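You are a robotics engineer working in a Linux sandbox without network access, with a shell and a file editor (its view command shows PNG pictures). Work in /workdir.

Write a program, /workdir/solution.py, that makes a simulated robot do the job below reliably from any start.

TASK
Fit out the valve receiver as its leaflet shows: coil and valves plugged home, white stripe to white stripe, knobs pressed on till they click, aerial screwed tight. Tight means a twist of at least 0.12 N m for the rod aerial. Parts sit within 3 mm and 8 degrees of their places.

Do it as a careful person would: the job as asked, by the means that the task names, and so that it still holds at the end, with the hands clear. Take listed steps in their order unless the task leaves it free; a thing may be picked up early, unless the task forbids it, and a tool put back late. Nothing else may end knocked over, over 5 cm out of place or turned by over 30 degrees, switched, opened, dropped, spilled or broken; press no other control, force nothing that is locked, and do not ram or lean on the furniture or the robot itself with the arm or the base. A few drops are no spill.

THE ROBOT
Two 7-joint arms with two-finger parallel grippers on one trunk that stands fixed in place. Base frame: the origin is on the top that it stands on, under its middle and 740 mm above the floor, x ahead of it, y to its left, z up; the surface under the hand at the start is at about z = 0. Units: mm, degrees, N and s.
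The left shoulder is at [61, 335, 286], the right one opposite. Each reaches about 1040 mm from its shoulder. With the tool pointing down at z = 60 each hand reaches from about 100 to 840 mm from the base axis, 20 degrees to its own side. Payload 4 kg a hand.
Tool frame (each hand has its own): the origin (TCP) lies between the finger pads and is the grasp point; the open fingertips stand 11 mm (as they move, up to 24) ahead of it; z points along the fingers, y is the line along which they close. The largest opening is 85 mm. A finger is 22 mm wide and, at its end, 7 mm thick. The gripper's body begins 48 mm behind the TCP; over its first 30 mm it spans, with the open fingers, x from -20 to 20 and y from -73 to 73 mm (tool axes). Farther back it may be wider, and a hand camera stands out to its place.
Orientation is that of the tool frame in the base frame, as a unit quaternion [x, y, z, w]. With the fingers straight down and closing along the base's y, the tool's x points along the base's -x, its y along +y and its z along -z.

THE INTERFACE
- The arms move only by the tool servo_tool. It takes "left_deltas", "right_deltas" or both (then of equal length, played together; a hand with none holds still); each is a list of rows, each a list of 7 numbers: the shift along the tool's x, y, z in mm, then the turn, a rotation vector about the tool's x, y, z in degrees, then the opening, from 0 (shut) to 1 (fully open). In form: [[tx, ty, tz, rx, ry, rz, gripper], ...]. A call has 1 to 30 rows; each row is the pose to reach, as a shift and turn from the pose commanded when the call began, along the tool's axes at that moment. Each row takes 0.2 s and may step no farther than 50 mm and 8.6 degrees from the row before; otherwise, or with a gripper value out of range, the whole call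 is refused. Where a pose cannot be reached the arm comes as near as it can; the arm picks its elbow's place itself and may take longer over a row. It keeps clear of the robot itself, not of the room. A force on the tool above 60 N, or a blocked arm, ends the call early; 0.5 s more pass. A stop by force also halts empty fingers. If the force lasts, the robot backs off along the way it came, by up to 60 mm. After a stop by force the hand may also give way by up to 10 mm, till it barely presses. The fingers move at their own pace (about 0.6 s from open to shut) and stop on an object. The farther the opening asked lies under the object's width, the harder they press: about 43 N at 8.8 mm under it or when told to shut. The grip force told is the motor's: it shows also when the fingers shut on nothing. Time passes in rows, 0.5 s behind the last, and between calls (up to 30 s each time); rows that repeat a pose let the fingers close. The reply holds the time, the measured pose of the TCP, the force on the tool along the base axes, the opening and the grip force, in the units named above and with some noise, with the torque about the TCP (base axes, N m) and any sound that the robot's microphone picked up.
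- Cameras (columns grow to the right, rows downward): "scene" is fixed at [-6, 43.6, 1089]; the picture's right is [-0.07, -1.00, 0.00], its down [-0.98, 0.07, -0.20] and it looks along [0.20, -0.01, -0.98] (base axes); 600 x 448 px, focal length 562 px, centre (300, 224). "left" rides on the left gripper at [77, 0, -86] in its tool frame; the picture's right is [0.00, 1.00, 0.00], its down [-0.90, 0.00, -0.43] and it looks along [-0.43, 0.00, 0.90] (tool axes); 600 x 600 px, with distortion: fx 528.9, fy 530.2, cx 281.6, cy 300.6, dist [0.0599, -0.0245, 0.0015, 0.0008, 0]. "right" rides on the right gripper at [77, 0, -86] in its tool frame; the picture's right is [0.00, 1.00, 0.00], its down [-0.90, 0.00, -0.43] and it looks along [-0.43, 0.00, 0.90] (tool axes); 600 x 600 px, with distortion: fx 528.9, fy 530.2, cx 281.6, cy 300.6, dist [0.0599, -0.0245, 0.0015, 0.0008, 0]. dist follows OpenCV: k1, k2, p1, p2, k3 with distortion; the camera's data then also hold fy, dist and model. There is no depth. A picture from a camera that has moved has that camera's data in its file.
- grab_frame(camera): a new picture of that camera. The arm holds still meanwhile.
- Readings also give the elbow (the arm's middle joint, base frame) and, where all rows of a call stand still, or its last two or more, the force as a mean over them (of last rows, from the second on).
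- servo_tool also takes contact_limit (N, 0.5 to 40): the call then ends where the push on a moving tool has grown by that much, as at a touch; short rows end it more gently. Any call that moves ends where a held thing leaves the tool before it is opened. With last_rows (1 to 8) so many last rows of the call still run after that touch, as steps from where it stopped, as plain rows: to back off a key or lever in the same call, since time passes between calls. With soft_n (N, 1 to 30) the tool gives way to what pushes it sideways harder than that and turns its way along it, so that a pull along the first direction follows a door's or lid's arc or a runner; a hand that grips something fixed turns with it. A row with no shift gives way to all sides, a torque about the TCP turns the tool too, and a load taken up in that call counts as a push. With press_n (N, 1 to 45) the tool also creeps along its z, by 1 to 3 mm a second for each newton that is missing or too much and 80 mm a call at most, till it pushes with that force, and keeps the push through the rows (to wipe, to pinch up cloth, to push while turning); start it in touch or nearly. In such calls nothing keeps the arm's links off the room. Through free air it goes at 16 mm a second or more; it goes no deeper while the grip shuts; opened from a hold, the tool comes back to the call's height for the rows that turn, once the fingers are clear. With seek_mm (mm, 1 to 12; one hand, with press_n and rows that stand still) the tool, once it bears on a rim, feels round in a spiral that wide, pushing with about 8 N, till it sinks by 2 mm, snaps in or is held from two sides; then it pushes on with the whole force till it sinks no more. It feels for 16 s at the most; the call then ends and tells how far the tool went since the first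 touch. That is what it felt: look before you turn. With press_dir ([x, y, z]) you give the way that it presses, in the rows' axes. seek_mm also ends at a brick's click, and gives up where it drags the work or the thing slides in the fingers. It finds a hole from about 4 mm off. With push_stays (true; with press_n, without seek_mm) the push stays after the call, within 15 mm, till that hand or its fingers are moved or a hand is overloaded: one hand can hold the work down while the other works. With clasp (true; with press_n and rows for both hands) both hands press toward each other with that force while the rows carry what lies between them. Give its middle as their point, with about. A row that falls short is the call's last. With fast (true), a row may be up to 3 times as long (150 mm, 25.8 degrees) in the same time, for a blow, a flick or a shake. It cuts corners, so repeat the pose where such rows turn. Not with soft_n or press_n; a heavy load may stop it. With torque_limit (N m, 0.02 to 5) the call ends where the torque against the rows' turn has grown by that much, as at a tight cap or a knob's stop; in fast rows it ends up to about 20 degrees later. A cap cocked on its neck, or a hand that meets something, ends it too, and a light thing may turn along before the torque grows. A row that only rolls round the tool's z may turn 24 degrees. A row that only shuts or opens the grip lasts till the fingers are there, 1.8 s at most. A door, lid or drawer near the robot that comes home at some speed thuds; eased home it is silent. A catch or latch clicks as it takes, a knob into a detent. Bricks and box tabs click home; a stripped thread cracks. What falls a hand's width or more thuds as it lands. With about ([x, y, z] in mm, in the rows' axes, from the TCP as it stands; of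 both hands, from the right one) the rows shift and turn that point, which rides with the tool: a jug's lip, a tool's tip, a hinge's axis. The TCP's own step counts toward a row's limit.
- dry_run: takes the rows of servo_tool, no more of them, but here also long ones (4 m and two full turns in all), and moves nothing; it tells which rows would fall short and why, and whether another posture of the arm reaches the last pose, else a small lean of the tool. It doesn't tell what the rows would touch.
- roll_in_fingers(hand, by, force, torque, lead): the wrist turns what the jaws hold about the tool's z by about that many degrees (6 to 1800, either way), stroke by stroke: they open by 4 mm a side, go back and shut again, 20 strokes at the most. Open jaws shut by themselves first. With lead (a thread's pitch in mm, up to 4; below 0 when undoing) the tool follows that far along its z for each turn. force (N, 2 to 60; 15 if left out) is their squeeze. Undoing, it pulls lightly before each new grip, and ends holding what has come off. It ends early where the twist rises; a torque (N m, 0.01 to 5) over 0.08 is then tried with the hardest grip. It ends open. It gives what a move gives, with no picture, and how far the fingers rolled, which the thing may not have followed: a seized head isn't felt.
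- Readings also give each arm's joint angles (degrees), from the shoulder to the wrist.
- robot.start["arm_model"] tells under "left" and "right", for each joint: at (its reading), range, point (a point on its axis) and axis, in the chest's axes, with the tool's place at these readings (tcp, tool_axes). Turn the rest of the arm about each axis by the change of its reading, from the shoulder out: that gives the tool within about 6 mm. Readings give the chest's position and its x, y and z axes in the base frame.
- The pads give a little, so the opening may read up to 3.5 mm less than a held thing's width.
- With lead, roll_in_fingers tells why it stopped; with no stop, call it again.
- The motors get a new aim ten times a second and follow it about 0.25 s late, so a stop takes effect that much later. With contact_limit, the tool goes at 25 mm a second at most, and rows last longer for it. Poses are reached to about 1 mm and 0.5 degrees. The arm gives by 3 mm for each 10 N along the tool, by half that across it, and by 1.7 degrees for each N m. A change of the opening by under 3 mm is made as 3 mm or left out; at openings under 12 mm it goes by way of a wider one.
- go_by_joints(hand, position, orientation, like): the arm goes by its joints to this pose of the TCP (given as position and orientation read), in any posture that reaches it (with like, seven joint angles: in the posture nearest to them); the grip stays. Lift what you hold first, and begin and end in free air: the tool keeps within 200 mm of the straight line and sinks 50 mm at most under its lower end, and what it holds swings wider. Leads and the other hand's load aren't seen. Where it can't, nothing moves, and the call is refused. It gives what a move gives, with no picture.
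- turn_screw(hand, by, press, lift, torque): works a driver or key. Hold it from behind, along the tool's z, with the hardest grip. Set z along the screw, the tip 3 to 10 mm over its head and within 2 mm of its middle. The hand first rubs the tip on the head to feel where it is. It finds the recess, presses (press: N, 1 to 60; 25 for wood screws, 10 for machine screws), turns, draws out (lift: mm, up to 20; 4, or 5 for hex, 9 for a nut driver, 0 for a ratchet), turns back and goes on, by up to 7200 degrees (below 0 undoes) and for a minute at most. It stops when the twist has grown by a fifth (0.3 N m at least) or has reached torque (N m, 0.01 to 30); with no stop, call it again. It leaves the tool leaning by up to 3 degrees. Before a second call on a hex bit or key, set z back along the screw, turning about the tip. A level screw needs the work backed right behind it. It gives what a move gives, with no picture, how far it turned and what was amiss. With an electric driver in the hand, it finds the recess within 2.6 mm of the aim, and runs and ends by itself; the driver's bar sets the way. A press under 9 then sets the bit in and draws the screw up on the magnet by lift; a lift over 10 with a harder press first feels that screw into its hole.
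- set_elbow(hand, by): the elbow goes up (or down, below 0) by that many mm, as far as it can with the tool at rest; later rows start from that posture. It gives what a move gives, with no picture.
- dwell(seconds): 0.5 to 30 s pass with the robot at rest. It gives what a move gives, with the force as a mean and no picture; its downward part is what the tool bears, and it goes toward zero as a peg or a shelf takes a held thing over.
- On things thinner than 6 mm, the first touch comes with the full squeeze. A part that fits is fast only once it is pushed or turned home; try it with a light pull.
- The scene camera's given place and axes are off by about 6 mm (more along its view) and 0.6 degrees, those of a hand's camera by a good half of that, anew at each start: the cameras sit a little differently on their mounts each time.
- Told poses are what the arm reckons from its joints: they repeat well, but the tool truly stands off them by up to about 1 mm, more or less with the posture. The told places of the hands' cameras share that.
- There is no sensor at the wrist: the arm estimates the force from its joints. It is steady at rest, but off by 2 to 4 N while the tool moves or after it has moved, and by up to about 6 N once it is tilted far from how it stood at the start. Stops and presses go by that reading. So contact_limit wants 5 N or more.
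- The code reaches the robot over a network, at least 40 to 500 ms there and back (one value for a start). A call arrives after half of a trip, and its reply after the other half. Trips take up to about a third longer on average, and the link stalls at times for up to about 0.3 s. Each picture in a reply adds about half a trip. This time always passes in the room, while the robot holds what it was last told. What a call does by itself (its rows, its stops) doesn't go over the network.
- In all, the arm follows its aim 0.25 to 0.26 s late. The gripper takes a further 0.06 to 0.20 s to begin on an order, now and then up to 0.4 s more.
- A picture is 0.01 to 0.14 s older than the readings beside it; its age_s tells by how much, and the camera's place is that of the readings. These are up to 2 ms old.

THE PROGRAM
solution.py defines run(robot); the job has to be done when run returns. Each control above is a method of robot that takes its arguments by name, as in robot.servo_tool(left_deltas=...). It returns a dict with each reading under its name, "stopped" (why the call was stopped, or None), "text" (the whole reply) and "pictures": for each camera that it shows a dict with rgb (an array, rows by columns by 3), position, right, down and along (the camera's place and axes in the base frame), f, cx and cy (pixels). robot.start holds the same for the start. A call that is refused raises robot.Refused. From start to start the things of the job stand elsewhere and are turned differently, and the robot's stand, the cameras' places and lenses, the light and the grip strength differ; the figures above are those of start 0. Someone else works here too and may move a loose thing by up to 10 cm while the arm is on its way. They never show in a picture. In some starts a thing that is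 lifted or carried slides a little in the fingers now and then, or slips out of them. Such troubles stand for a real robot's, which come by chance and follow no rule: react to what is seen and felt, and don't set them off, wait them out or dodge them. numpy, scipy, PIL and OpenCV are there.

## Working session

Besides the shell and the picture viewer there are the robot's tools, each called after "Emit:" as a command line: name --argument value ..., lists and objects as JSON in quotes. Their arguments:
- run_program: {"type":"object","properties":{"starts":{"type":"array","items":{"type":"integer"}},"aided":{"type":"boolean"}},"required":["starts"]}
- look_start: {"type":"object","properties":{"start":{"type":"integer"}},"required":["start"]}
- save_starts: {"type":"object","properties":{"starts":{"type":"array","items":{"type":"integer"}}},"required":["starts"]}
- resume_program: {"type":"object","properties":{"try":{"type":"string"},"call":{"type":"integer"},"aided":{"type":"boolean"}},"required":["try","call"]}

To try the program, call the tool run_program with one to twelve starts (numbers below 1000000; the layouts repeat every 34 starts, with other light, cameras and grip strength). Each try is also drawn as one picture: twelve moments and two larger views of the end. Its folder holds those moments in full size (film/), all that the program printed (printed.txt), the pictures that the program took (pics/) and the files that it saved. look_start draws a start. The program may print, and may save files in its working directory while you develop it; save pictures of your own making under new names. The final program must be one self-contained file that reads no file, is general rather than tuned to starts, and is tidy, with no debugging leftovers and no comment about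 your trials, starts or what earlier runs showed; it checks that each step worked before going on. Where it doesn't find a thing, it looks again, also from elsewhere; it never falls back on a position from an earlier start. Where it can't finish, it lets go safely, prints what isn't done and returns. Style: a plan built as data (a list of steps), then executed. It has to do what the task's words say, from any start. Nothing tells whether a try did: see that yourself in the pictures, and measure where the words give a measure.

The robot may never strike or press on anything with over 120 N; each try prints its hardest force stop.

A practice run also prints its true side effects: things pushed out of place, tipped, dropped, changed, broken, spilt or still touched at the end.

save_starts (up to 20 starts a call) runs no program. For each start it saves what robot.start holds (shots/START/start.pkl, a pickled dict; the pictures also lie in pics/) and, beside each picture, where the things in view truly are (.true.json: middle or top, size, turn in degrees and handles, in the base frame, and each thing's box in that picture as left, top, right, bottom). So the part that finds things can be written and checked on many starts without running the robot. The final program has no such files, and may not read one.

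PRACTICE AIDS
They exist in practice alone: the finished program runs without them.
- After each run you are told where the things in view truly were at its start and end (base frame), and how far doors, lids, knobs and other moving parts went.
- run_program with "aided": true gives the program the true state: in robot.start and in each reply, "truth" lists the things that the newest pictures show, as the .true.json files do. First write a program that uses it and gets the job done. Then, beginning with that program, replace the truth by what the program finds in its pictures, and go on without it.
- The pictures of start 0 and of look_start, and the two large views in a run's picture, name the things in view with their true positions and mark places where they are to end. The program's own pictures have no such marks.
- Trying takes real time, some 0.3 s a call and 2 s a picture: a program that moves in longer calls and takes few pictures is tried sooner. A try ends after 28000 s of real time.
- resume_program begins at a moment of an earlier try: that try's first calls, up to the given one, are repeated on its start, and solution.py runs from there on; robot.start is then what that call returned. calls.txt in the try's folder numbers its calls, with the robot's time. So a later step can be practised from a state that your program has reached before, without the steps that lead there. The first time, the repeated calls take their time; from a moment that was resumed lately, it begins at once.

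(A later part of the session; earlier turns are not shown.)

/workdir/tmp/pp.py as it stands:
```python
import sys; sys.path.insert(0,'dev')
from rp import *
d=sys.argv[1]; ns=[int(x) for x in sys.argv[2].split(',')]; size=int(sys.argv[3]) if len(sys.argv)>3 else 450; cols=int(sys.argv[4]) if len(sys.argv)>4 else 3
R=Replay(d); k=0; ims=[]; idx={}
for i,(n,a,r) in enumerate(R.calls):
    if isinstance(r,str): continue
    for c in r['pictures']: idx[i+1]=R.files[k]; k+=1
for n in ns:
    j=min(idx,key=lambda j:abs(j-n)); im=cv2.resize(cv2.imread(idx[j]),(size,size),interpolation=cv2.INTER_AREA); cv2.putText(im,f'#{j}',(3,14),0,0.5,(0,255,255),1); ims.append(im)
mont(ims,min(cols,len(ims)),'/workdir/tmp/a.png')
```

```bash
cd /workdir && tmp/L 027 10 335 360 | grep "pic\|confirm sil\|choose"; tmp/L 027 10 405 432 | grep -v "pic \|cabinet"; tmp/L 027 10 535 561 | grep -v "pic \|cabinet"; python tmp/pp.py runs/027_start10 93,109,133,136 450 4
```

```text
 336.3 > pick_up silver valve
 336.3 choose_grasp silver valve right cost 6 w 22/42 at [228.5 -86.5 190.8] lean 0 on part [-0. 0. 98.8]
 345.1 #133 pic right
 346.7 #135 pic right
 346.7 confirm silver valve True 0.47 [228.3 -85.9 94.7] [1 0 100]
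 346.7 confirm silver valve True 0.48 [228.2 -85.9 95.2] [1 0 100]
 346.7 choose_grasp silver valve right cost 7 w 22/42 at [229.4 -86. 194.] lean 1 on part [0. -0. 98.8]
 350.3 #138 pic right
 350.3 confirm silver valve True 0.49 [228.3 -85.9 94.7] [1 0 100]
 350.3 confirm silver valve True 0.49 [228.4 -85.9 94.7] [1 0 100]
 350.3 choose_grasp silver valve right cost 6 w 22/42 at [229.4 -85.7 193.5] lean 1 on part [0. -0. 98.8]
 407.6 #157 go_by r [228.6 -86.3 287.3] J [47 0 -9 110 0 69 -101] F [-0.2 -0.3 -2.6] w 23.2 36.9 tz -0.03 
 407.6 check_slip right [0.6 51.7 56.7]
 409.1 #159 servo r [228.9 -86.4 228.2] J [47 4 -9 118 1 58 -102] F [0.6 -0.4 -2.] w 23.2 36.6 tz -0.08 
 409.1 check_slip right [0.5 58.3 56.7]
 410.5 #161 servo r [227.7 -85.8 211.7] J [47 6 -9 120 1 54 -103] F [0.6 -0.3 0.3] w 23.2 36.8 tz 0.0 
 413.5 #162 servo r [227.9 -85.3 194.9] J [47 8 -9 122 2 51 -104] F [1.8 0.8 -2.1] w 23.2 36.9 tz -0.06 {'cl': 6.0} STOP
 414.9 #163 servo r [227.8 -85.2 193.4] J [47 8 -9 122 2 50 -104] F [1. -0.4 -0.9] w 23.2 37.0 tz 0.01 {'cl': 6.0} STOP
 414.9 standing_proud right [0.5 -0. 5.6 -0.1 0.1 0.1]
 416.3 #164 servo r [227.9 -85.3 192.3] J [47 8 -9 122 2 51 -103] F [-1. -0.6 6.] w 23.2 36.6 tz 0.01 
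 417.6 #165 servo r [226.9 -85.9 190.9] J [47 8 -9 122 1 50 -103] F [-2.7 -0.9 8.5] w 23.2 36.9 tz -0.01 
 418.9 #166 servo r [226.7 -85.8 190.3] J [47 8 -9 122 2 51 -103] F [-2.5 -2.4 10.8] w 23.2 37.5 tz -0.02 
 419.9 #167 servo r [227.1 -85.9 190.2] J [47 9 -9 122 2 51 -103] F [-2.7 -2.4 13.5] w 23.2 37.3 tz -0.03 
 421.2 #168 servo r [227.9 -85.9 191.1] J [47 8 -9 122 2 50 -104] F [-0.7 -1.8 4.4] w 23.2 36.6 tz -0.09 
 421.2 standing_proud right [-0. 1.3 3.3 0.5 0.1 0.1]
 421.2 standing_proud right [-0. 1.3 3.3 0.5 0.1 0.1]
 421.2 standing_proud right [-0. 1.3 3.3 0.5 0.1 0.1]
 422.7 #169 servo r [227.1 -86. 189.8] J [47 9 -9 122 2 50 -103] F [-2.6 -2.6 10.2] w 23.2 36.6 tz -0.13 
 424.2 #170 servo r [227.4 -85.6 189.6] J [47 8 -9 122 2 50 -104] F [-1.8 -2.6 19.3] w 23.2 36.8 tz -0.11 
 425.6 #171 servo r [227.7 -84.9 189.2] J [47 8 -9 122 2 50 -104] F [-2.2 -4.5 29.] w 23.6 36.7 tz -0.07 
 427.1 #172 servo r [228.1 -84.6 189.] J [47 8 -10 122 2 49 -104] F [-2. -5.6 35.6] w 23.6 36.8 tz -0.07 
 428.4 #173 servo r [228.1 -84.5 188.9] J [47 8 -10 122 2 49 -104] F [-1.7 -4.8 37.2] w 23.6 36.8 tz -0.08 
 429.5 #174 servo r [228.1 -84.6 188.9] J [47 8 -10 123 2 49 -104] F [-1.7 -4.1 39.2] w 23.6 36.5 tz -0.06 
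 431.4 #175 servo r [228.7 -84.2 189.6] J [47 8 -10 122 2 49 -104] F [1.6 0.1 2.3] w 23.6 36.8 tz -0.05 
 431.4 check_hold right [-1.1 3.1 99.7] [-0.8 -3.3 -99.9]
 431.4 standing_proud right [2.1 0.9 0.5 1.4 0.5 0.2]
 535.6 #226 servo r [228.7 -86.2 228.3] J [41 5 -15 118 1 58 -103] F [1.3 -0.7 -1.3] w 23.2 36.7 tz 0.05 
 535.6 check_slip right [1.2 56.2 54.6]
 537.0 #228 servo r [228.3 -85.5 212.5] J [41 6 -15 120 2 54 -104] F [0.5 -0.6 -2.4] w 23.2 37.1 tz 0.03 
 540.0 #229 servo r [228.3 -85.9 197.1] J [41 8 -15 122 2 51 -104] F [1.3 -1. 2.1] w 23.2 36.8 tz 0.04 {'cl': 6.0} STOP
 541.7 #230 servo r [228. -85.9 194.2] J [41 8 -15 122 3 50 -105] F [1.2 -0.9 0.1] w 23.2 36.8 tz -0.06 {'cl': 6.0} STOP
 543.1 #231 servo r [227.8 -85.5 193.3] J [42 8 -15 122 3 50 -105] F [2.5 -0.1 -0.8] w 23.2 36.6 tz -0.04 {'cl': 6.0} STOP
 543.1 standing_proud right [0.3 0.3 4.8 -0. 0.1 0.2]
 544.6 #232 servo r [226.4 -86. 190.8] J [41 9 -15 122 2 51 -104] F [0.7 -2.4 5.5] w 23.2 36.8 tz -0.01 
 545.9 #233 servo r [226.6 -85.8 190.4] J [41 9 -15 122 2 51 -105] F [-0.2 -3. 10.9] w 23.2 37.0 tz 0.03 
 546.9 #234 servo r [226.5 -85.6 190.2] J [41 9 -15 122 2 50 -104] F [-1.1 -2.7 13.6] w 23.2 36.7 tz 0.03 
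 548.0 #235 servo r [226.7 -85.8 190.5] J [41 9 -15 122 2 50 -104] F [0.5 -1. 4.6] w 23.2 36.9 tz 0.05 
 548.0 standing_proud right [1.1 2.1 2. 0.4 -0.1 0.2]
 548.0 standing_proud right [1.1 2.1 2. 0.4 -0.1 0.2]
 548.0 standing_proud right [1.1 2.1 2. 0.4 -0.1 0.2]
 549.5 #236 servo r [226.6 -85.7 190.1] J [41 9 -15 122 2 50 -104] F [-1.4 -2. 13.5] w 23.2 36.9 tz -0.01 
 551.0 #237 servo r [227. -86. 187.3] J [41 9 -15 122 2 50 -105] F [-1.4 -2.5 17.3] w 23.2 36.8 tz 0.06 
 552.4 #238 servo r [226.5 -85.6 186.5] J [42 9 -15 122 3 49 -105] F [-3. -3.9 27.1] w 23.2 36.9 tz 0.02 
 553.9 #239 servo r [226.2 -85.5 186.5] J [42 9 -15 122 3 49 -105] F [-2. -5.3 36.5] w 23.2 36.7 tz 0.04 
 555.0 #240 servo r [226.1 -85.7 186.4] J [42 9 -15 123 3 49 -105] F [-3.4 -4.2 38.7] w 23.2 36.2 tz 0.02 heard: snap
 556.7 #241 servo r [226.7 -85.5 186.6] J [42 9 -15 122 3 49 -105] F [0.7 -0.2 6.9] w 23.2 36.8 tz 0.03 
 558.6 #242 servo r [227.2 -85.5 187.3] J [42 8 -15 123 3 49 -105] F [1.8 -0.4 -1.] w 34.7 0.0 tz -0.05 
 560.0 #243 servo r [227.8 -85.8 214.8] J [41 6 -15 119 2 55 -103] F [-0.4 -0.3 0.2] w 34.7 0.0 tz -0.12 
```

View /workdir/tmp/a.png

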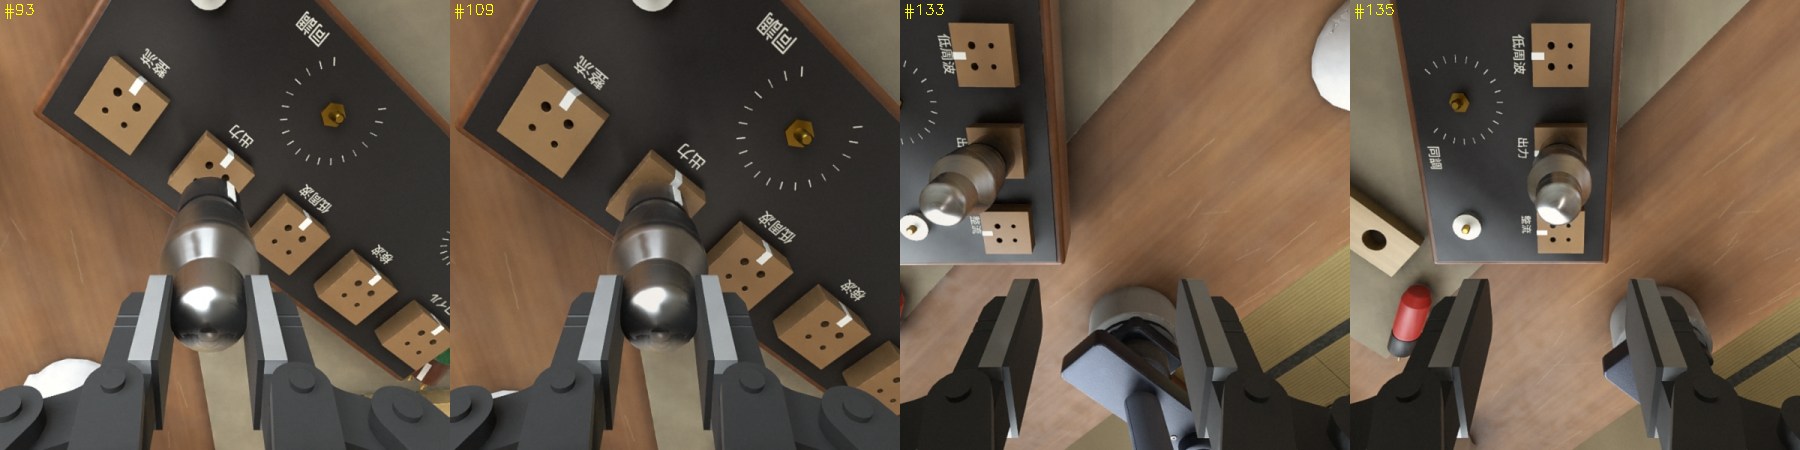

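```bash
cd /workdir && wc -l dev/s*.py && ls runs | tail -30 && cat dev/s8_job.py
```

```text
    89 dev/s1_core.py
   178 dev/s2_shapes.py
   216 dev/s3_things.py
   253 dev/s4_vision.py
   168 dev/s5_scene.py
   292 dev/s6_hand.py
   238 dev/s7_grasp.py
   531 dev/s8_job.py
    13 dev/show.py
  1965 dev/sol.py
  2075 dev/soldev.py
  6018 total
023_start0
023_start1
023_start17
023_start2
023_start3
023_start30
023_start6
023_start9
024_start30
025_start0
025_start1
025_start10
025_start13
025_start17
025_start2
025_start29
025_start3
025_start30
025_start6
025_start7
025_start9
026_start5
027_start10
027_start13
027_start17
027_start29
027_start30
027_start4
027_start8
027_start9


# ---------------------------------------------------------------------------------------------
# The job
# ---------------------------------------------------------------------------------------------

SEARCH_ORDER = [RED, ORANGE_KNOB, COIL, AERIAL, GOLD, CREAM_KNOB, SILVER, CLEAR]  # the plainest first
SURVEY = [("left", 310), ("right", -450), ("right", -200), ("left", 50)]  # which camera looks from which y
OUTLOOKS = [(340, 0), (400, 20), (400, -15)]  # from which x, and how many degrees back towards the robot
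LINE_UP = 100.0  # how far above its place a part is brought first
MISSED = 10.5  # a part that stands prouder than this has missed its holes or its shaft
ENTERED = 7.5  # below this it has found them
STANDS = 6.0  # below this it stands by itself
ROLL_TWIST = 0.17  # N m at which the aerial has run down its thread
TEST_TWIST = 0.15  # N m, a quarter more than counts as tight


def glimpse(part, hold, view):
    """The fit of a held part in one view of the hand's own camera."""
    return fit(part, hold, [view], (2, 2, 2, 2, 2, 0))


class Job:
    def __init__(self, robot):
        self.scene = Scene()
        self.left, self.right = self.hands = [Hand(robot, side, self.scene) for side in ("left", "right")]
        self.left.other, self.right.other = self.right, self.left
        self.failed_grasps, self.overview, self.doubts = [], [], collections.Counter()

    # Looking

    def look_over_table(self, x, lean):
        """Pictures of the whole table from high above."""
        views = []
        for side, y in SURVEY:
            hand = getattr(self, side)
            if abs(y - hand.other.pose[1, 3]) < 330:
                hand.other.park()
            hand.travel(aimed((x, y, 500), turn(y=lean)[:3, :3] @ -UP, (1, 0, 0)))
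            if not hand.part:
                hand.set_jaws(FULL_OPENING)
            views.append(hand.look().behind(moved(hand.part.solids, hand.pose @ hand.hold) if hand.part else []))
        return views

    def find_receiver(self):
        for outlook in OUTLOOKS:
            self.overview = self.look_over_table(*outlook)
            if self.scene.find_board(self.overview) and self.scene.find_cabinet(self.overview):
                return
        raise Trouble("the receiver is not to be seen")

    def calibrate(self):
        """Find how each camera sits on its hand, by turning the hand over the cabinet."""
        scene, views, slack = self.scene, [], (3, 3, 1.5, 1, 1, 1)
        for hand in self.hands:
            hand.other.park()
            middle, own = np.r_[scene.cabinet[:2, 3], CRUISE + 30], []
            for swing in sorted((-110, 0, 110), key=lambda swing: swing * hand.sign):
                hand.travel(pointing_down(middle, hand.arm.outward(middle) + swing))
                own.append(hand.look())
            own = self.remount({hand.side: scene.camera_offset(own)}, own)
            found = scene.fit_cabinet(scene.cabinet, own, slack, (3, 0.4), (3, 2, 1, 0.5))
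            if found.support < OUTLINE_SEEN:
                hand.mount = np.eye(4)
                self.find_receiver()
                raise Trouble(f"the {hand.side} camera does not show the cabinet where it should")
            scene.cabinet = found.pose
            views += self.remount(found.mounts, own)
        found = scene.fit_cabinet(scene.cabinet, views + self.overview, slack, (3, 0.4), (2, 1, 0.5, 0.3))
        if found.support >= OUTLINE_SEEN:
            scene.cabinet = found.pose
            self.remount(found.mounts, [])

    def remount(self, mounts, views):
        """Correct the cameras' places on the hands, and the views that were taken with them."""
        for side, mount in mounts.items():
            getattr(self, side).mount = getattr(self, side).mount @ mount
        self.overview, views = ([view.at(view.pose @ mounts.get(view.camera, np.eye(4))) for view in group]
                                for group in (self.overview, views))
        return views

    def find_parts(self):
        self.scene.find_board(self.overview)
        missing = [part for part in SEARCH_ORDER if not self.scene.find(part, self.overview)]
        if missing:
            views = self.look_over_table(*OUTLOOKS[1])
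            for part in missing:
                self.scene.find(part, views)

    def find_again(self, part):
        """Look over the table from one outlook after another, till the part shows plainly."""
        scene, all_views = self.scene, []
        for outlook, needed in zip(OUTLOOKS, (PART_PLAIN, PART_PLAIN, -math.inf)):
            views = self.look_over_table(*outlook)
            all_views += views
            if not scene.confirm_cabinet(views):
                scene.find_cabinet(views)
            for other in SEARCH_ORDER:
                if other in scene.loose and max(scene.in_sight(other, view) for view in views) > 0.6:
                    if not scene.confirm(other, views):
                        del scene.loose[other]
                if other is not part and other not in scene.seated and other not in scene.loose:
                    scene.find(other, views)
            if any(scene.find(part, group, (BOARD_TOP, CABINET_TOP + PANEL), needed) for group in (views, all_views)):
                return
        raise Trouble(f"the {part.name} is not to be seen")

    def look_twice(self, hand, place, onward=()):
        """Pictures from beside a pose and from the pose itself, so that depth can be told."""
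        sides = [pose(80 * unit(way * place[:3, axis] * (1, 1, 0))) @ place for axis in (1, 0) for way in (1, -1)]
        sides = [side for side in sides if clearance(placed(hand.body(), side), hand.surroundings()) > 15
                 and hand.posture([side, place], hand.beyond_own_arm()) is not None]
        views = []
        for side in sides:
            with contextlib.suppress(Trouble):
                hand.travel(side, [place])
                views.append(hand.look())
                break
        hand.travel(place, onward)
        return views + [hand.look()]

    # Getting hold of a part

    def holder(self, part):
        return next((hand for hand in self.hands if hand.part is part), None)

    def fitters(self, part):
        """The hands that reach the part's place."""
        tools = np.array([pointing_down(apply(self.scene.seat(part), (part.crown + rise) * UP))
                          for rise in (15, 25 + LINE_UP)])
        return [hand for hand in self.hands if hand.arm.reaches(tools).all()] or self.hands

    def choose_grasp(self, part, before=None):
        """A grasp from which the part can go on to its place, or else one to move it into the open with."""
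        place, failed = self.scene.loose[part], self.failed_grasps
        pickers = [hand if upright(place) else hand.other for hand in self.fitters(part)]
        choices = [(best_grasp(part, place, pickers, False, failed, before), 0)]
        if choices[0][0] is None or choices[0][0].cost > 40:
            choices.append((best_grasp(part, place, self.hands, True, failed, before), 20))
            choices.append((best_shove(part, place, self.hands, failed, before) if lying(place) else None, 30))
        choices = [(grasp.cost + bother, grasp) for grasp, bother in choices if grasp]
        if not choices:
            failed.clear()
            self.scene.doubt(part)
            raise Trouble(f"there is no room to take hold of the {part.name}")
        return min(choices, key=lambda choice: choice[0])[1]

    def see_closely(self, part, views):
        """Bring what is in sight up to date, and make sure of the part."""
        scene = self.scene
        if scene.gone_from(part, views[-1]):
            del views[:-1]
        scene.refresh(views)
        if not scene.confirm(part, views) and not scene.find(part, views):
            scene.doubt(part)
            raise Trouble(f"the {part.name} is not where it was")

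    def close_in(self, part):
        """Bring a hand to just above the part, looking on the way; returns the grasp."""
        grasp = self.choose_grasp(part)

        def stands(views):
            """Plan the grasp afresh; tells whether it has stayed much the same."""
            nonlocal grasp
            self.see_closely(part, views)
            before, grasp = grasp, self.choose_grasp(part, grasp)
            return grasp.hand is before.hand and max(apart(before.tool, grasp.tool)) < 30

        for _ in range(12):
            hand = grasp.hand
            hand.other.park([grasp.hover(), grasp.tool])
            hand.set_jaws(grasp.opening)
            self.failed_grasps.append(grasp)
            if not all(hand.guard_allows(goal) for goal in grasp.stops()):
                grasp = self.choose_grasp(part)
                continue
            views = self.look_twice(hand, grasp.hover(), [grasp.above(), grasp.tool])
            self.failed_grasps.pop()
            if stands(views):
                hand.set_jaws(grasp.opening)
                hand.settle(grasp.hover())
                hand.settle(grasp.above())
                if stands(views + [hand.look()]):
                    return grasp
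                hand.withdraw(0)
        raise Trouble(f"the {part.name} keeps turning up elsewhere")

    def pick_up(self, part):
        """Lift a loose part, or shove it aside where the fingers have no room yet."""
        scene = self.scene
        if part not in scene.loose:
            self.find_again(part)
        grasp = self.close_in(part)
        hand = grasp.hand
        self.failed_grasps.append(grasp)
        hand.set_jaws(grasp.opening)
        hand.settle(grasp.above())
        if grasp.rolls:
            hand.settle(shift(z=15) @ grasp.tool)
            hand.touch_down(shift(z=-5) @ grasp.tool, 1.5, 5.0)
            hand.press_along(grasp.shove, 8.0)
            scene.loose[part] = pose(grasp.shove / 2) @ scene.loose[part]
        elif hand.touch_down(grasp.tool, force=8) > 3:
            raise Trouble(f"something is in the way of the fingers at the {part.name}")
        elif grasp.shove is not None:
            hand.touch_down(pose(grasp.shove) @ grasp.tool, 3.0, 5.0)
            hand.slide(pose(-SHOVE_GAP * unit(grasp.shove)) @ hand.aim, 4.0)
            scene.loose[part] = pose((hand.pose - grasp.tool)[:3, 3] * (1, 1, 0)) @ scene.loose[part]
        else:
            try:
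                hand.grip(part, scene.loose[part], grasp.width)
            except Trouble:
                scene.doubt(part)
                raise
            del scene.loose[part], scene.letdowns[part][:]
        self.failed_grasps.clear()
        hand.slide(shift(z=25) @ hand.aim, 8)
        hand.withdraw(0)

    def put_down(self, hand):
        part = hand.part
        hand.other.park()
        tool = spot_for(hand)
        hand.travel(hand.raised(tool), [tool])
        hand.settle(shift(z=35) @ tool)
        hand.touch_down(shift(z=-8) @ tool, 2.0, 5.0)
        self.scene.loose[part] = hand.pose @ hand.hold
        hand.release(20)
        hand.withdraw()

    def check_hold(self, hand, views, loose=(0.0, 0.0)):
        """Bring the part's pose in the hand up to date from views taken at the hand's present pose."""
        part, views = hand.part, [hand.carried(view) for view in views]
        pads = shift(z=fingertip(hand.width) - 11)
        best = None
        for slid, swung in [(0, 0), (0, 12), (0, -12), (8, 0), (-8, 0), (0, 25), (0, -25), (16, 0), (-16, 0)]:
            guess = pads @ turn(y=swung) @ inverse(pads) @ hand.hold @ shift(z=slid)
            found = fit(part, guess, views, (2, 2, 3, 3, 3, 0), loose)
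            if best is None or found.support > best.support + 0.03:
                best = found
        if best.support < 0.25:
            raise Trouble(f"the {part.name} does not show in the {hand.side} hand")
        hand.hold = right_way_round(part, best.pose, views)

    def hand_over(self, giver):
        """The other hand takes the part by its crown."""
        taker, part = giver.other, giver.part
        self.check_hold(giver, [giver.look()])
        solids = self.scene.solids() + MAST
        meeting = next((place for place in meetings(giver) if clearance(placed(giver.body(), place), solids) > 10
                        and giver.posture([place], solids) is not None and taking(giver, place)), None)
        if meeting is None:
            return self.put_down(giver)
        taker.park()
        giver.travel(meeting)
        grasp = taking(giver, meeting)
        taker.set_jaws(grasp.opening)
        taker.travel(grasp.tool @ shift(z=part.crown - part.length - 25), [grasp.tool])
        self.check_hold(giver, [giver.look(), taker.look()], (0.7, 0.1))
        grasp = taking(giver, giver.pose, taker.pose[:3, 0])
        if grasp is None or apart(taker.pose, grasp.tool)[1] > 40:
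            raise Trouble(f"the {part.name} has shifted in the {giver.side} hand")
        taker.settle(grasp.tool @ shift(z=part.crown - part.length - 10))
        if taker.touch_down(grasp.tool, force=8) > 3:
            raise Trouble(f"something is in the way of the fingers at the {part.name}")
        taker.grip(part, giver.pose @ giver.hold, grasp.width)
        giver.release(30)
        giver.slide(giver.aim @ shift(z=-50))

    def fetch(self, part):
        """Get the part into a hand that holds it from above and reaches its place; returns that hand."""
        for _ in range(12):
            hand = self.holder(part)
            if hand is None:
                self.pick_up(part)
            elif hand.holds_from_above() and hand in self.fitters(part):
                return hand
            elif not hand.holds_from_above() and hand.held_at() < part.waist + 8 and hand.other in self.fitters(part):
                self.hand_over(hand)
            else:
                self.put_down(hand)
        raise Trouble(f"the {part.name} cannot be taken by its top")


    def inspect(self, hand):
        """Show the held part to the other camera from all sides, to find its foot and, on a valve, its stripe.

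        Returns how the part showed at the outset in the hand's own camera.
        """
        part, viewer, own, views = hand.part, hand.other, None, []
        show = frame(STAGE, (0, hand.sign, 1), (-1, 0, 0))
        shows = [show @ turn(z=spin) @ turn(y=180) @ shift(z=-hand.hold[2, 3]) for spin in (-135, -45, 45, 135)]
        if hand.joints[6] > 0:
            shows.reverse()
        if max(np.linalg.norm(each.pose[:3, 3] - STAGE) for each in self.hands) > 150:
            viewer.park()
            hand.travel(shows[0])
        viewer.set_jaws(FULL_OPENING)
        viewer.travel(frame(apply(show, (0, 0, -5)), (0, hand.sign, -1), -show[:3, 2]) @ shift(z=-62))
        for place in shows:
            hand.travel(place)
            own = own or hand.carried(hand.look())
            views.append(hand.carried(viewer.look()))
        found = best_of(fit(part, hand.hold @ shift(z=slid), views, (2, 2, 20, 3, 3, 0), (1.5, 0.3))
                        for slid in (0, -6, 6, -12))
        if found.support < 0.4:
            self.check_hold(hand, [hand.look(), viewer.look()], (0.7, 0.1))
            raise Trouble(f"the {part.name} has shifted in the {hand.side} hand")
        if part.kind == "valve":
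            azimuth = stripe_azimuth(found.pose, found.views)
            if azimuth is None:
                raise Trouble(f"the stripe of the {part.name} does not show")
            plain, keyed = found, dataclasses.replace(part, keyed=True)
            found = fit(keyed, plain.pose @ turn(z=azimuth + 90), plain.views, (1, 1, 1, 1, 1, 3), (1.0, 0.2),
                        (1.0, 0.6, 0.35))
            if found.support < plain.support - 0.04:
                raise Trouble(f"the pins of the {part.name} do not go with its stripe")
        hand.hold = found.pose
        return glimpse(part, hand.hold, own)

    # Putting a part in its place

    def check_slip(self, hand, view, before):
        """Make sure that the part's foot still shows where it did at its inspection."""
        now = glimpse(hand.part, before.pose, hand.carried(view))
        old, new = (found.views[0].sees(found.pose[None, :3, 3])[0] for found in (before, now))
        moved_by = np.linalg.norm(new - old)
        if (moved_by > 2.3 or now.support < 0.5 * before.support) and self.doubts[hand.part] < 3:
            self.doubts[hand.part] += 1
            raise Trouble(f"the {hand.part.name} has shifted in the {hand.side} hand")
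        return moved_by, now.support, before.support

    def line_up(self, hand):
        """Bring the held part to just above its place; returns the tool's pose with the part at home."""
        part, scene, views = hand.part, self.scene, []
        inspected = None if part.kind == "knob" else self.inspect(hand)
        hand.other.park([pointing_down(apply(scene.seat(part), rise * UP)) for rise in (60, 60 + LINE_UP)])
        yaws = [0] if part.kind == "valve" else range(0, 360, 10)
        tools = [scene.seat(part) @ turn(z=yaw) @ inverse(hand.hold) for yaw in yaws]
        try:
            turned = inverse(scene.seat(part)) @ roomiest(hand, tools, hand.width + 12, part, LINE_UP) @ hand.hold
        except Trouble:
            self.put_down(hand)
            raise

        def tool(rise):
            return scene.seat(part) @ shift(z=rise) @ turned @ inverse(hand.hold)

        hand.travel(tool(LINE_UP), [tool(0)])
        for rise in (LINE_UP, 40):
            hand.settle(tool(rise))
            view, before = hand.look(), scene.cabinet
            if inspected:
                self.check_slip(hand, view, inspected)
            else:
                self.check_hold(hand, [view])
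            if not hand.holds_from_above():
                raise Trouble(f"the {part.name} is the wrong way up in the {hand.side} hand")
            views.append(view.behind(moved(part.solids, hand.pose @ hand.hold)))
            if not scene.confirm_cabinet(views) or apart(before, scene.cabinet)[0] > 8:
                hand.withdraw(0)
                self.find_receiver()
                raise Trouble("the cabinet is not where it was")
        hand.settle(tool(24))
        return tool(0)

    def standing_proud(self, hand):
        return (inverse(self.scene.seat(hand.part)) @ hand.pose @ hand.hold)[2, 3]

    def let_go(self, hand):
        self.scene.seated.append(hand.part)
        hand.release()
        hand.slide(shift(z=30) @ hand.aim, 10)

    def push_home(self, part):
        """Plug in a valve or press on a knob."""
        hand = self.fetch(part)
        home = self.line_up(hand)
        down, hand.snapped = -self.scene.cabinet[:3, 2], False
        hand.touch_down(home, 2.0)
        hand.push(down, 14, self.standing_proud(hand) + 2)
        if not hand.snapped and self.standing_proud(hand) > ENTERED:
            hand.feel_for_hole(down)
        if self.standing_proud(hand) < MISSED:
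            hand.push(down, 40, self.standing_proud(hand) + 2)
        if not hand.snapped:
            self.check_hold(hand, [hand.look()])
            if self.standing_proud(hand) > STANDS:
                hand.slide(shift(z=30) @ hand.aim, 8)
                raise Trouble(f"the {part.name} does not go into its place")
        self.let_go(hand)
        if not hand.snapped:
            self.press_down(hand, part)
        hand.withdraw(0)

    def press_down(self, hand, part):
        """Press a part that stands in its place home with the shut fingertips."""
        down, hand.snapped = -self.scene.cabinet[:3, 2], False
        self.scene.seated.remove(part)
        self.scene.loose[part] = self.scene.seat(part) @ shift(z=3)
        tool = upright_over(hand, part, part.length, 0)
        hand.withdraw(0)
        hand.set_jaws(0)
        hand.travel(shift(z=50) @ tool, [tool])
        hand.settle(shift(z=20) @ tool)
        hand.touch_down(shift(z=-3) @ tool, 2.0)
        hand.push(down, 52, 10)
        proud = (tool - hand.pose)[:3, 3] @ down
        hand.slide(shift(z=30) @ hand.aim, 10)
        if not hand.snapped and abs(proud) > 1.8:
            raise Trouble(f"the {part.name} does not go home")
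        del self.scene.loose[part]
        self.scene.seated.append(part)
        return proud

    def set_on_stud(self, part):
        hand = self.fetch(part)
        hand.touch_down(self.line_up(hand), 1.5, 5.0)
        if not 2.5 < self.standing_proud(hand) < 9:
            hand.slide(shift(z=30) @ hand.aim, 8)
            raise Trouble(f"the {part.name} does not sit on its stud")
        self.scene.seated.append(part)
        hand.release(18)
        return hand

    def screw_on(self, part):
        if part in self.scene.seated:
            hand = min(self.fitters(part), key=lambda hand: apart(hand.pose, self.scene.seat(part))[0])
        else:
            hand = self.set_on_stud(part)
        grip = upright_over(hand, part, part.crown, 7)
        hand.withdraw(0)
        hand.other.park()
        hand.set_jaws(25)
        hand.travel(shift(z=60) @ grip, [grip])
        try:
            self.run_down(hand, part, grip)
            self.tighten(hand, part, grip)
        finally:
            hand.set_jaws(25)
        hand.withdraw(0)

    def run_down(self, hand, part, grip):
        """Roll the aerial down its thread, turn by turn, till it stiffens."""
        for turns in range(10):
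            hand.settle(shift(z=max(0, 5 - turns)) @ grip, 15)
            reply = hand.command("roll_in_fingers", hand=hand.side, by=360, force=30, torque=ROLL_TWIST, lead=1.0)
            hand.opening = hand.width
            if apart(hand.pose, grip)[1] > 100:
                hand.slide(hand.aim @ turn(z=math.copysign(90, hand.joints[6])))
            if "on nothing" in reply["text"]:
                self.scene.seated.remove(part)
                raise Trouble(f"the {part.name} is not on its stud")
            if turns >= 3 and (reply["strokes"] > 5 or "stopped" in reply["text"]):
                return

    def tighten(self, hand, part, grip):
        """Turn the aerial on with the full grip till it keeps holding against the twist, then till the fingers slip."""
        def stroke(**options):
            hand.set_jaws(17)
            hand.settle(grip @ turn(z=-20))
            hand.set_jaws(0)
            if hand.width < 3:
                self.scene.seated.remove(part)
                raise Trouble(f"the {part.name} is not on its stud")
            return hand.slide(grip @ turn(z=20), **options)

        held = 0
        for _ in range(30):
            held = held + 1 if stroke(torque_limit=TEST_TWIST) else 0
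            if held == 3:
                stroke()
                stroke()
                return
        raise Trouble(f"the {part.name} does not hold against {TEST_TWIST} N m")

    def clear_hands(self):
        for hand in self.hands:
            hand.withdraw()
        for hand in self.hands:
            hand.park()

    def recover(self, afresh):
        """Take the hands out of harm's way; to begin afresh, they put down what they hold."""
        for hand in sorted(self.hands, key=lambda hand: hand.part is not None):
            hand.withdraw(0 if hand.part else 60)
        for hand in self.hands if afresh else ():
            if hand.part:
                self.put_down(hand)
            hand.park()


PLAN = [
    ("find the receiver", Job.find_receiver),
    ("calibrate the cameras", Job.calibrate),
    ("find the parts", Job.find_parts),
    ("plug in the green coil", Job.push_home, COIL),
    ("plug in the red valve", Job.push_home, RED),
    ("plug in the gold valve", Job.push_home, GOLD),
    ("plug in the silver valve", Job.push_home, SILVER),
    ("plug in the clear valve", Job.push_home, CLEAR),
    ("press on the cream knob", Job.push_home, CREAM_KNOB),
    ("press on the orange knob", Job.push_home, ORANGE_KNOB),
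    ("screw on the aerial", Job.screw_on, AERIAL),
    ("take the hands clear", Job.clear_hands),
]
TRIES = 12


def attempt(job, action, *arguments):
    """Try a step till it has worked; returns whether it has."""
    for tries in range(1, TRIES + 1):
        try:
            action(job, *arguments)
            return True
        except Trouble as trouble:
            print(f"Trouble: {trouble}.")
            with contextlib.suppress(Trouble):
                job.recover(afresh=tries % 4 == 0)
    return False


def run(robot):
    job = Job(robot)
    for done, (_, action, *arguments) in enumerate(PLAN):
        if not attempt(job, action, *arguments):
            with contextlib.suppress(Trouble):
                job.clear_hands()
            print("Not done: " + "; ".join(name for name, *_ in PLAN[done:]) + ".")
            return
    print("The receiver is fitted out.")
```

```bash
cd /workdir && cat dev/s6_hand.py
```

```text
# ---------------------------------------------------------------------------------------------
# Moving a hand
# ---------------------------------------------------------------------------------------------

CRUISE = 220.0  # above everything that stands on the table
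SWIVELS = (0, 25, -25, 50, -50, 75, -75)
BERTH = 20.0  # what the robot's own guard keeps between the arms
GIVE = 0.3  # mm by which the arm gives for each newton


def aimed(eye, along, up):
    """The tool's pose at which its camera stands at the eye and looks along a direction."""
    return frame(eye, along, np.cross(along, up)) @ inverse(CAMERA)


class Hand:
    """One arm with its gripper, its camera and what it holds."""

    def __init__(self, robot, side, scene):
        self.robot, self.side, self.scene = robot, side, scene
        self.arm = Arm(robot.start["arm_model"][side], np.array(robot.start["chest position"]))
        self.sign = 1 if side == "left" else -1
        self.other, self.mount, self.opening, self.snapped = None, np.eye(4), FULL_OPENING, False
        self.part, self.hold = None, None  # what it holds, and that thing's pose in the tool's frame
        self.read(robot.start)
        self.aim = self.pose  # the pose last commanded

    def read(self, reply):
        self.pose = pose(reply[f"{self.side}_position"],
                         Rotation.from_quat(reply[f"{self.side}_orientation"]).as_matrix())
        self.joints, self.force = np.array(reply[f"{self.side}_joint angles"]), np.array(reply[f"{self.side}_force"])
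        self.width, self.twist = reply[f"{self.side}_grip_width"], reply[f"{self.side}_ft_torque"][2]

    def command(self, name, **arguments):
        """Give the robot an order, and notice what is heard and what has left the fingers."""
        try:
            reply = getattr(self.robot, name)(**arguments)
        except self.robot.Refused as refusal:
            raise Refusal(f"the {self.side} arm refused a move: {refusal}") from refusal
        self.read(reply)
        self.other.read(reply)
        self.aim = self.pose
        self.snapped |= any(sound in reply["text"].partition("heard:")[2] for sound in ("snap", "click"))
        for hand in (self, self.other):
            if hand.part and hand.width < 0.5 * hand.part.width(hand.part.crown, hand.part.crown + 30):
                part, hand.part = hand.part, None
                raise Trouble(f"the {part.name} slipped out of the {hand.side} hand")
        return reply

    def look(self):
        view = View(self.side, self.robot.grab_frame(camera=self.side)["pictures"][self.side], self.mount)
        other = self.other
        return view.behind(moved(finger_solids(self.width), self.pose) + other.arm.links(other.joints)
                           + moved(finger_solids(other.width) + PALM, other.pose))

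    def carried(self, view):
        """The view as it stands to the tool."""
        return view.at(inverse(self.pose) @ view.pose)

    # Its shape among the other things

    def solids(self):
        """What the other hand has to keep clear of."""
        load = moved(self.part.solids, self.hold) if self.part else []
        return (self.arm.base() + self.arm.links(self.joints, BERTH)
                + moved(finger_solids(self.width) + PALM + load, self.pose))

    def body(self):
        """The balls that move with the tool, in its frame."""
        rows = hand_balls(round(self.width))
        return np.vstack([rows, placed(self.part.balls, self.hold)]) if self.part else rows

    def beyond_own_arm(self):
        return self.scene.solids() + MAST + self.other.solids()

    def surroundings(self):
        return self.beyond_own_arm() + self.arm.base()

    def links_gap(self, joints, solids):
        return clearance(balls(self.arm.links(joints)), solids, 10)

    def posture(self, goals, solids):
        """Joint angles for the first of the goals from which the arm can go on through the others, or None."""
        for swivel in SWIVELS:
            joints = first = self.arm.posture(goals[0], swivel)
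            for goal in goals[1:]:
                if self.arm.allows(joints):
                    joints = self.arm.follow(goal, joints) if self.arm.reaches(goal) else None
            if self.arm.allows(joints) and all(self.links_gap(end, solids) > 5 for end in (first, joints)):
                return first
        return None

    def can_pass(self, goals):
        """Whether the arm can go through the goals while the other one waits somewhere."""
        other, fixed = self.other, self.scene.solids() + MAST + self.other.arm.base()
        return self.posture(goals, fixed) is not None and any(
            self.posture(goals, fixed + other.solids_at(rest, BERTH)) is not None for rest in other.rests())

    def raised(self, place, height=CRUISE):
        """The pose straight above, at which the hand and its load are no lower than the height."""
        rows = placed(self.body(), place)
        return shift(z=max(0.0, height - (rows[:, 2] - rows[:, 3]).min())) @ place

    def rests(self):
        """Poses in which the hand can wait beside the board, the usual one first."""
        board, side = (shift(340), 330) if self.scene.board is None else (self.scene.board, 420)
        places = apply(board, [(x, side * self.sign, z) for x, z in ((-10, 330), (170, 330), (170, 450), (-130, 450))])
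        return [pointing_down(place, self.arm.outward(place)) for place in places]

    def solids_at(self, place, berth=BERTH / 2):
        """The hand and the arm's links as they would be at a pose."""
        joints = self.arm.posture(place)
        links = [] if joints is None else self.arm.links(joints, berth)
        return links + moved(finger_solids(FULL_OPENING) + PALM, place)

    # Long ways, by the joints

    def free_between(self, start, end):
        """Whether the arm can go evenly by its joints from one posture to another."""
        steps = np.linspace(start, end, 3 + int(np.abs(end - start)[:6].max() / 2 + abs(end[6] - start[6]) / 10))
        tools = [self.arm.forward(joints)[0] for joints in steps]
        gaps, solids = clearance(placed(self.body(), tools), self.surroundings(), 20), self.beyond_own_arm()
        least = min(5, self.links_gap(start, solids) - 2)
        return (gaps.min() > min(gaps[0], gaps[-1], 20) - 2
                and all(self.links_gap(joints, solids) > least for joints in steps[3::4]))

    def route(self, stops, onward):
        """Postures for the stops if the way through them is free, else None."""
        postures, solids = [self.joints], self.beyond_own_arm()
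        for stop in stops:
            joints = self.posture([stop, *onward] if stop is stops[-1] else [stop], solids)
            if joints is None or not self.free_between(postures[-1], joints):
                return None
            postures.append(joints)
        return postures[1:]

    def guard_allows(self, goal):
        """Ask the robot whether some posture of the arm reaches the pose."""
        way = inverse(self.aim) @ goal
        row = [*map(float, np.r_[way[:3, 3], rotation_vector(way)]), self.opening / FULL_OPENING]
        return "no clear posture" not in self.robot.dry_run(**{f"{self.side}_deltas": [row]})["text"]

    def swing(self, goal, joints):
        """Go by the joints to a pose, a wide turn in two halves."""
        change = np.abs(joints - self.joints).max()
        if change > 170:
            halfway = (joints + self.joints) / 2
            self.swing(self.arm.forward(halfway)[0], halfway)
        if change > 1.5:
            self.command("go_by_joints", hand=self.side, position=goal[:3, 3].tolist(), like=joints.tolist(),
                         orientation=Rotation.from_matrix(goal[:3, :3]).as_quat().tolist())
            self.keep_aim(goal)

    def ways(self, goal):
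        """Lists of stops on the way to a pose, the shortest first."""
        yield []
        tops = [(self.raised(self.pose, height), self.raised(goal, height)) for height in (CRUISE, CRUISE + 60)]
        for here, there in tops:
            yield from ([there], [here], [here, there])
        places = [(400, 100 * self.sign, 360), (330, -50 * self.sign, 420)]
        for via in [pointing_down(place, self.arm.outward(place)) for place in places] + self.rests():
            for here, there in tops:
                yield from ([via], [here, via], [via, there], [here, via, there])

    def travel(self, goal, onward=()):
        """Go through free air to a pose from which the onward ones can be reached, over the top if need be."""
        for way in self.ways(goal) if self.posture([goal, *onward], self.beyond_own_arm()) is not None else ():
            postures = self.route(way + [goal], onward)
            if postures is not None:
                with contextlib.suppress(Refusal):
                    for stop, joints in zip(way + [goal], postures):
                        self.swing(stop, joints)
                    return self.settle(goal)
                if not self.guard_allows(goal):
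                    break
        raise Trouble(f"the {self.side} arm finds no free way")

    def park(self, goals=()):
        """Wait at the side, leaving room for the other hand to go to its goals."""
        rests = self.rests()
        if goals:
            needed = balls([solid for goal in goals for solid in self.other.solids_at(goal)])
            rests.sort(key=lambda rest: -clearance(needed, self.solids_at(rest), 40.0))
        if apart(self.pose, rests[0])[0] > 20:
            self.travel(rests[0])

    # Short ways, in straight lines

    def keep_aim(self, aim):
        if max(apart(self.pose, aim)) < 1.4:
            self.aim = aim

    def rows(self, rows, **options):
        """Play rows of shifts and turns; returns whether they were stopped."""
        rows = [[*map(float, row), self.opening / FULL_OPENING] for row in rows]
        return bool(self.command("servo_tool", **{f"{self.side}_deltas": rows}, **options)["stopped"])

    def slide(self, goal, step=35.0, **options):
        """Go straight towards a pose, by so many mm in each row; returns whether the hand was stopped."""
        start, way = self.aim, inverse(self.aim) @ goal
        distance, angle = apart(start, goal)
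        count = min(29, max(1, math.ceil(distance / step), math.ceil(angle / 6)))
        shares = np.r_[np.arange(1, count + 1) / count, 1]
        stopped = self.rows(shares[:, None] * np.r_[way[:3, 3], rotation_vector(way)], **options)
        gone = (inverse(start) @ self.pose)[:3, 3] @ way[:3, 3] / max(distance, 1) ** 2
        self.keep_aim(between(start, goal, gone) if stopped else goal)
        return stopped

    def settle(self, goal, step=35.0):
        """Go straight to a pose and make sure of being there."""
        for _ in range(3):
            if max(apart(self.aim, goal)) < 0.05 or self.slide(goal, step):
                break
        if max(apart(self.pose, goal)) > 2.5:
            raise Trouble(f"the {self.side} hand did not get where it should")

    def touch_down(self, goal, step=5.0, force=6.0):
        """Go straight towards a pose till the same touch is felt twice; returns how far short of it the hand is."""
        for tries in range(5):
            before = self.pose
            if not self.slide(goal, step, contact_limit=force) or (tries and apart(before, self.pose)[0] < 2):
                break
        return apart(self.pose, goal)[0]

    def push(self, direction, force, reach):
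        """Push ever harder till something snaps, the force is met or the reach is used up; then ease off.

        The arm bends aside under the load, so the aim yields to what is felt across the push.
        """
        start, offset, gone = self.aim, np.zeros(3), 0.0
        for _ in range(14):
            missing, across = force + self.force @ direction, self.force - (self.force @ direction) * direction
            if self.snapped or missing < 2.5 or gone > reach:
                break
            offset += min(4.0, GIVE * missing) * direction + GIVE / 2 * across * (np.linalg.norm(across) > 3.5)
            if self.slide(pose(offset) @ start, 1.5):
                return
            self.aim, gone = pose(offset) @ start, (self.pose - start)[:3, 3] @ direction
        if offset @ direction > gone + 1:
            eased = pose((gone + 1) * direction) @ start
            self.slide(eased, 4.0)
            self.aim = eased

    def press_along(self, move, force):
        """From a touch below the fingertips, press on with a force and move sideways."""
        pressed = shift(z=-GIVE * force) @ self.aim
        self.slide(pressed, 1.0)
        self.aim = pressed
        self.slide(pose(move) @ pressed, 2.0)

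    def feel_for_hole(self, direction):
        self.rows(np.zeros((6, 6)), press_n=14, seek_mm=4, press_dir=(direction @ self.pose[:3, :3]).tolist())

    def withdraw(self, back=60.0):
        """Back out along the fingers if there is little room, and rise above the things on the table."""
        if back and clearance(placed(self.body(), self.pose), self.surroundings()) < 25:
            self.slide(self.aim @ shift(z=-back))
        if apart(self.aim, self.raised(self.aim))[0] > 1:
            self.slide(self.raised(self.aim))

    # The fingers

    def set_jaws(self, opening):
        opening, aim = min(opening, FULL_OPENING), self.aim
        if opening != self.opening:
            self.opening = opening
            self.rows(np.zeros((1, 6)))
            self.aim = aim

    def grip(self, part, place, width):
        """Shut the fingers on a part that should be so wide between them."""
        self.set_jaws(0)
        if not max(3, width - 6) < self.width < width + 4:
            self.set_jaws(width + 14)
            raise Trouble(f"the {self.side} hand did not get hold of the {part.name}")
        self.part, self.hold = part, inverse(self.pose) @ place
        height, centred = self.held_at(), (1, 0, 1)
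        self.hold = frame(apply(self.hold, height * UP) * centred, self.hold[:3, 2] * centred,
                          self.hold[:3, 0]) @ shift(z=-height)

    def held_at(self):
        """The height on the held part that is nearest to the pads."""
        return apply(inverse(self.hold), (0, 0, fingertip(self.width) - 11))[2]

    def holds_from_above(self):
        return self.hold[2, 2] < -0.8

    def release(self, spare=12.0):
        self.part = None
        self.set_jaws(self.width + spare)
```

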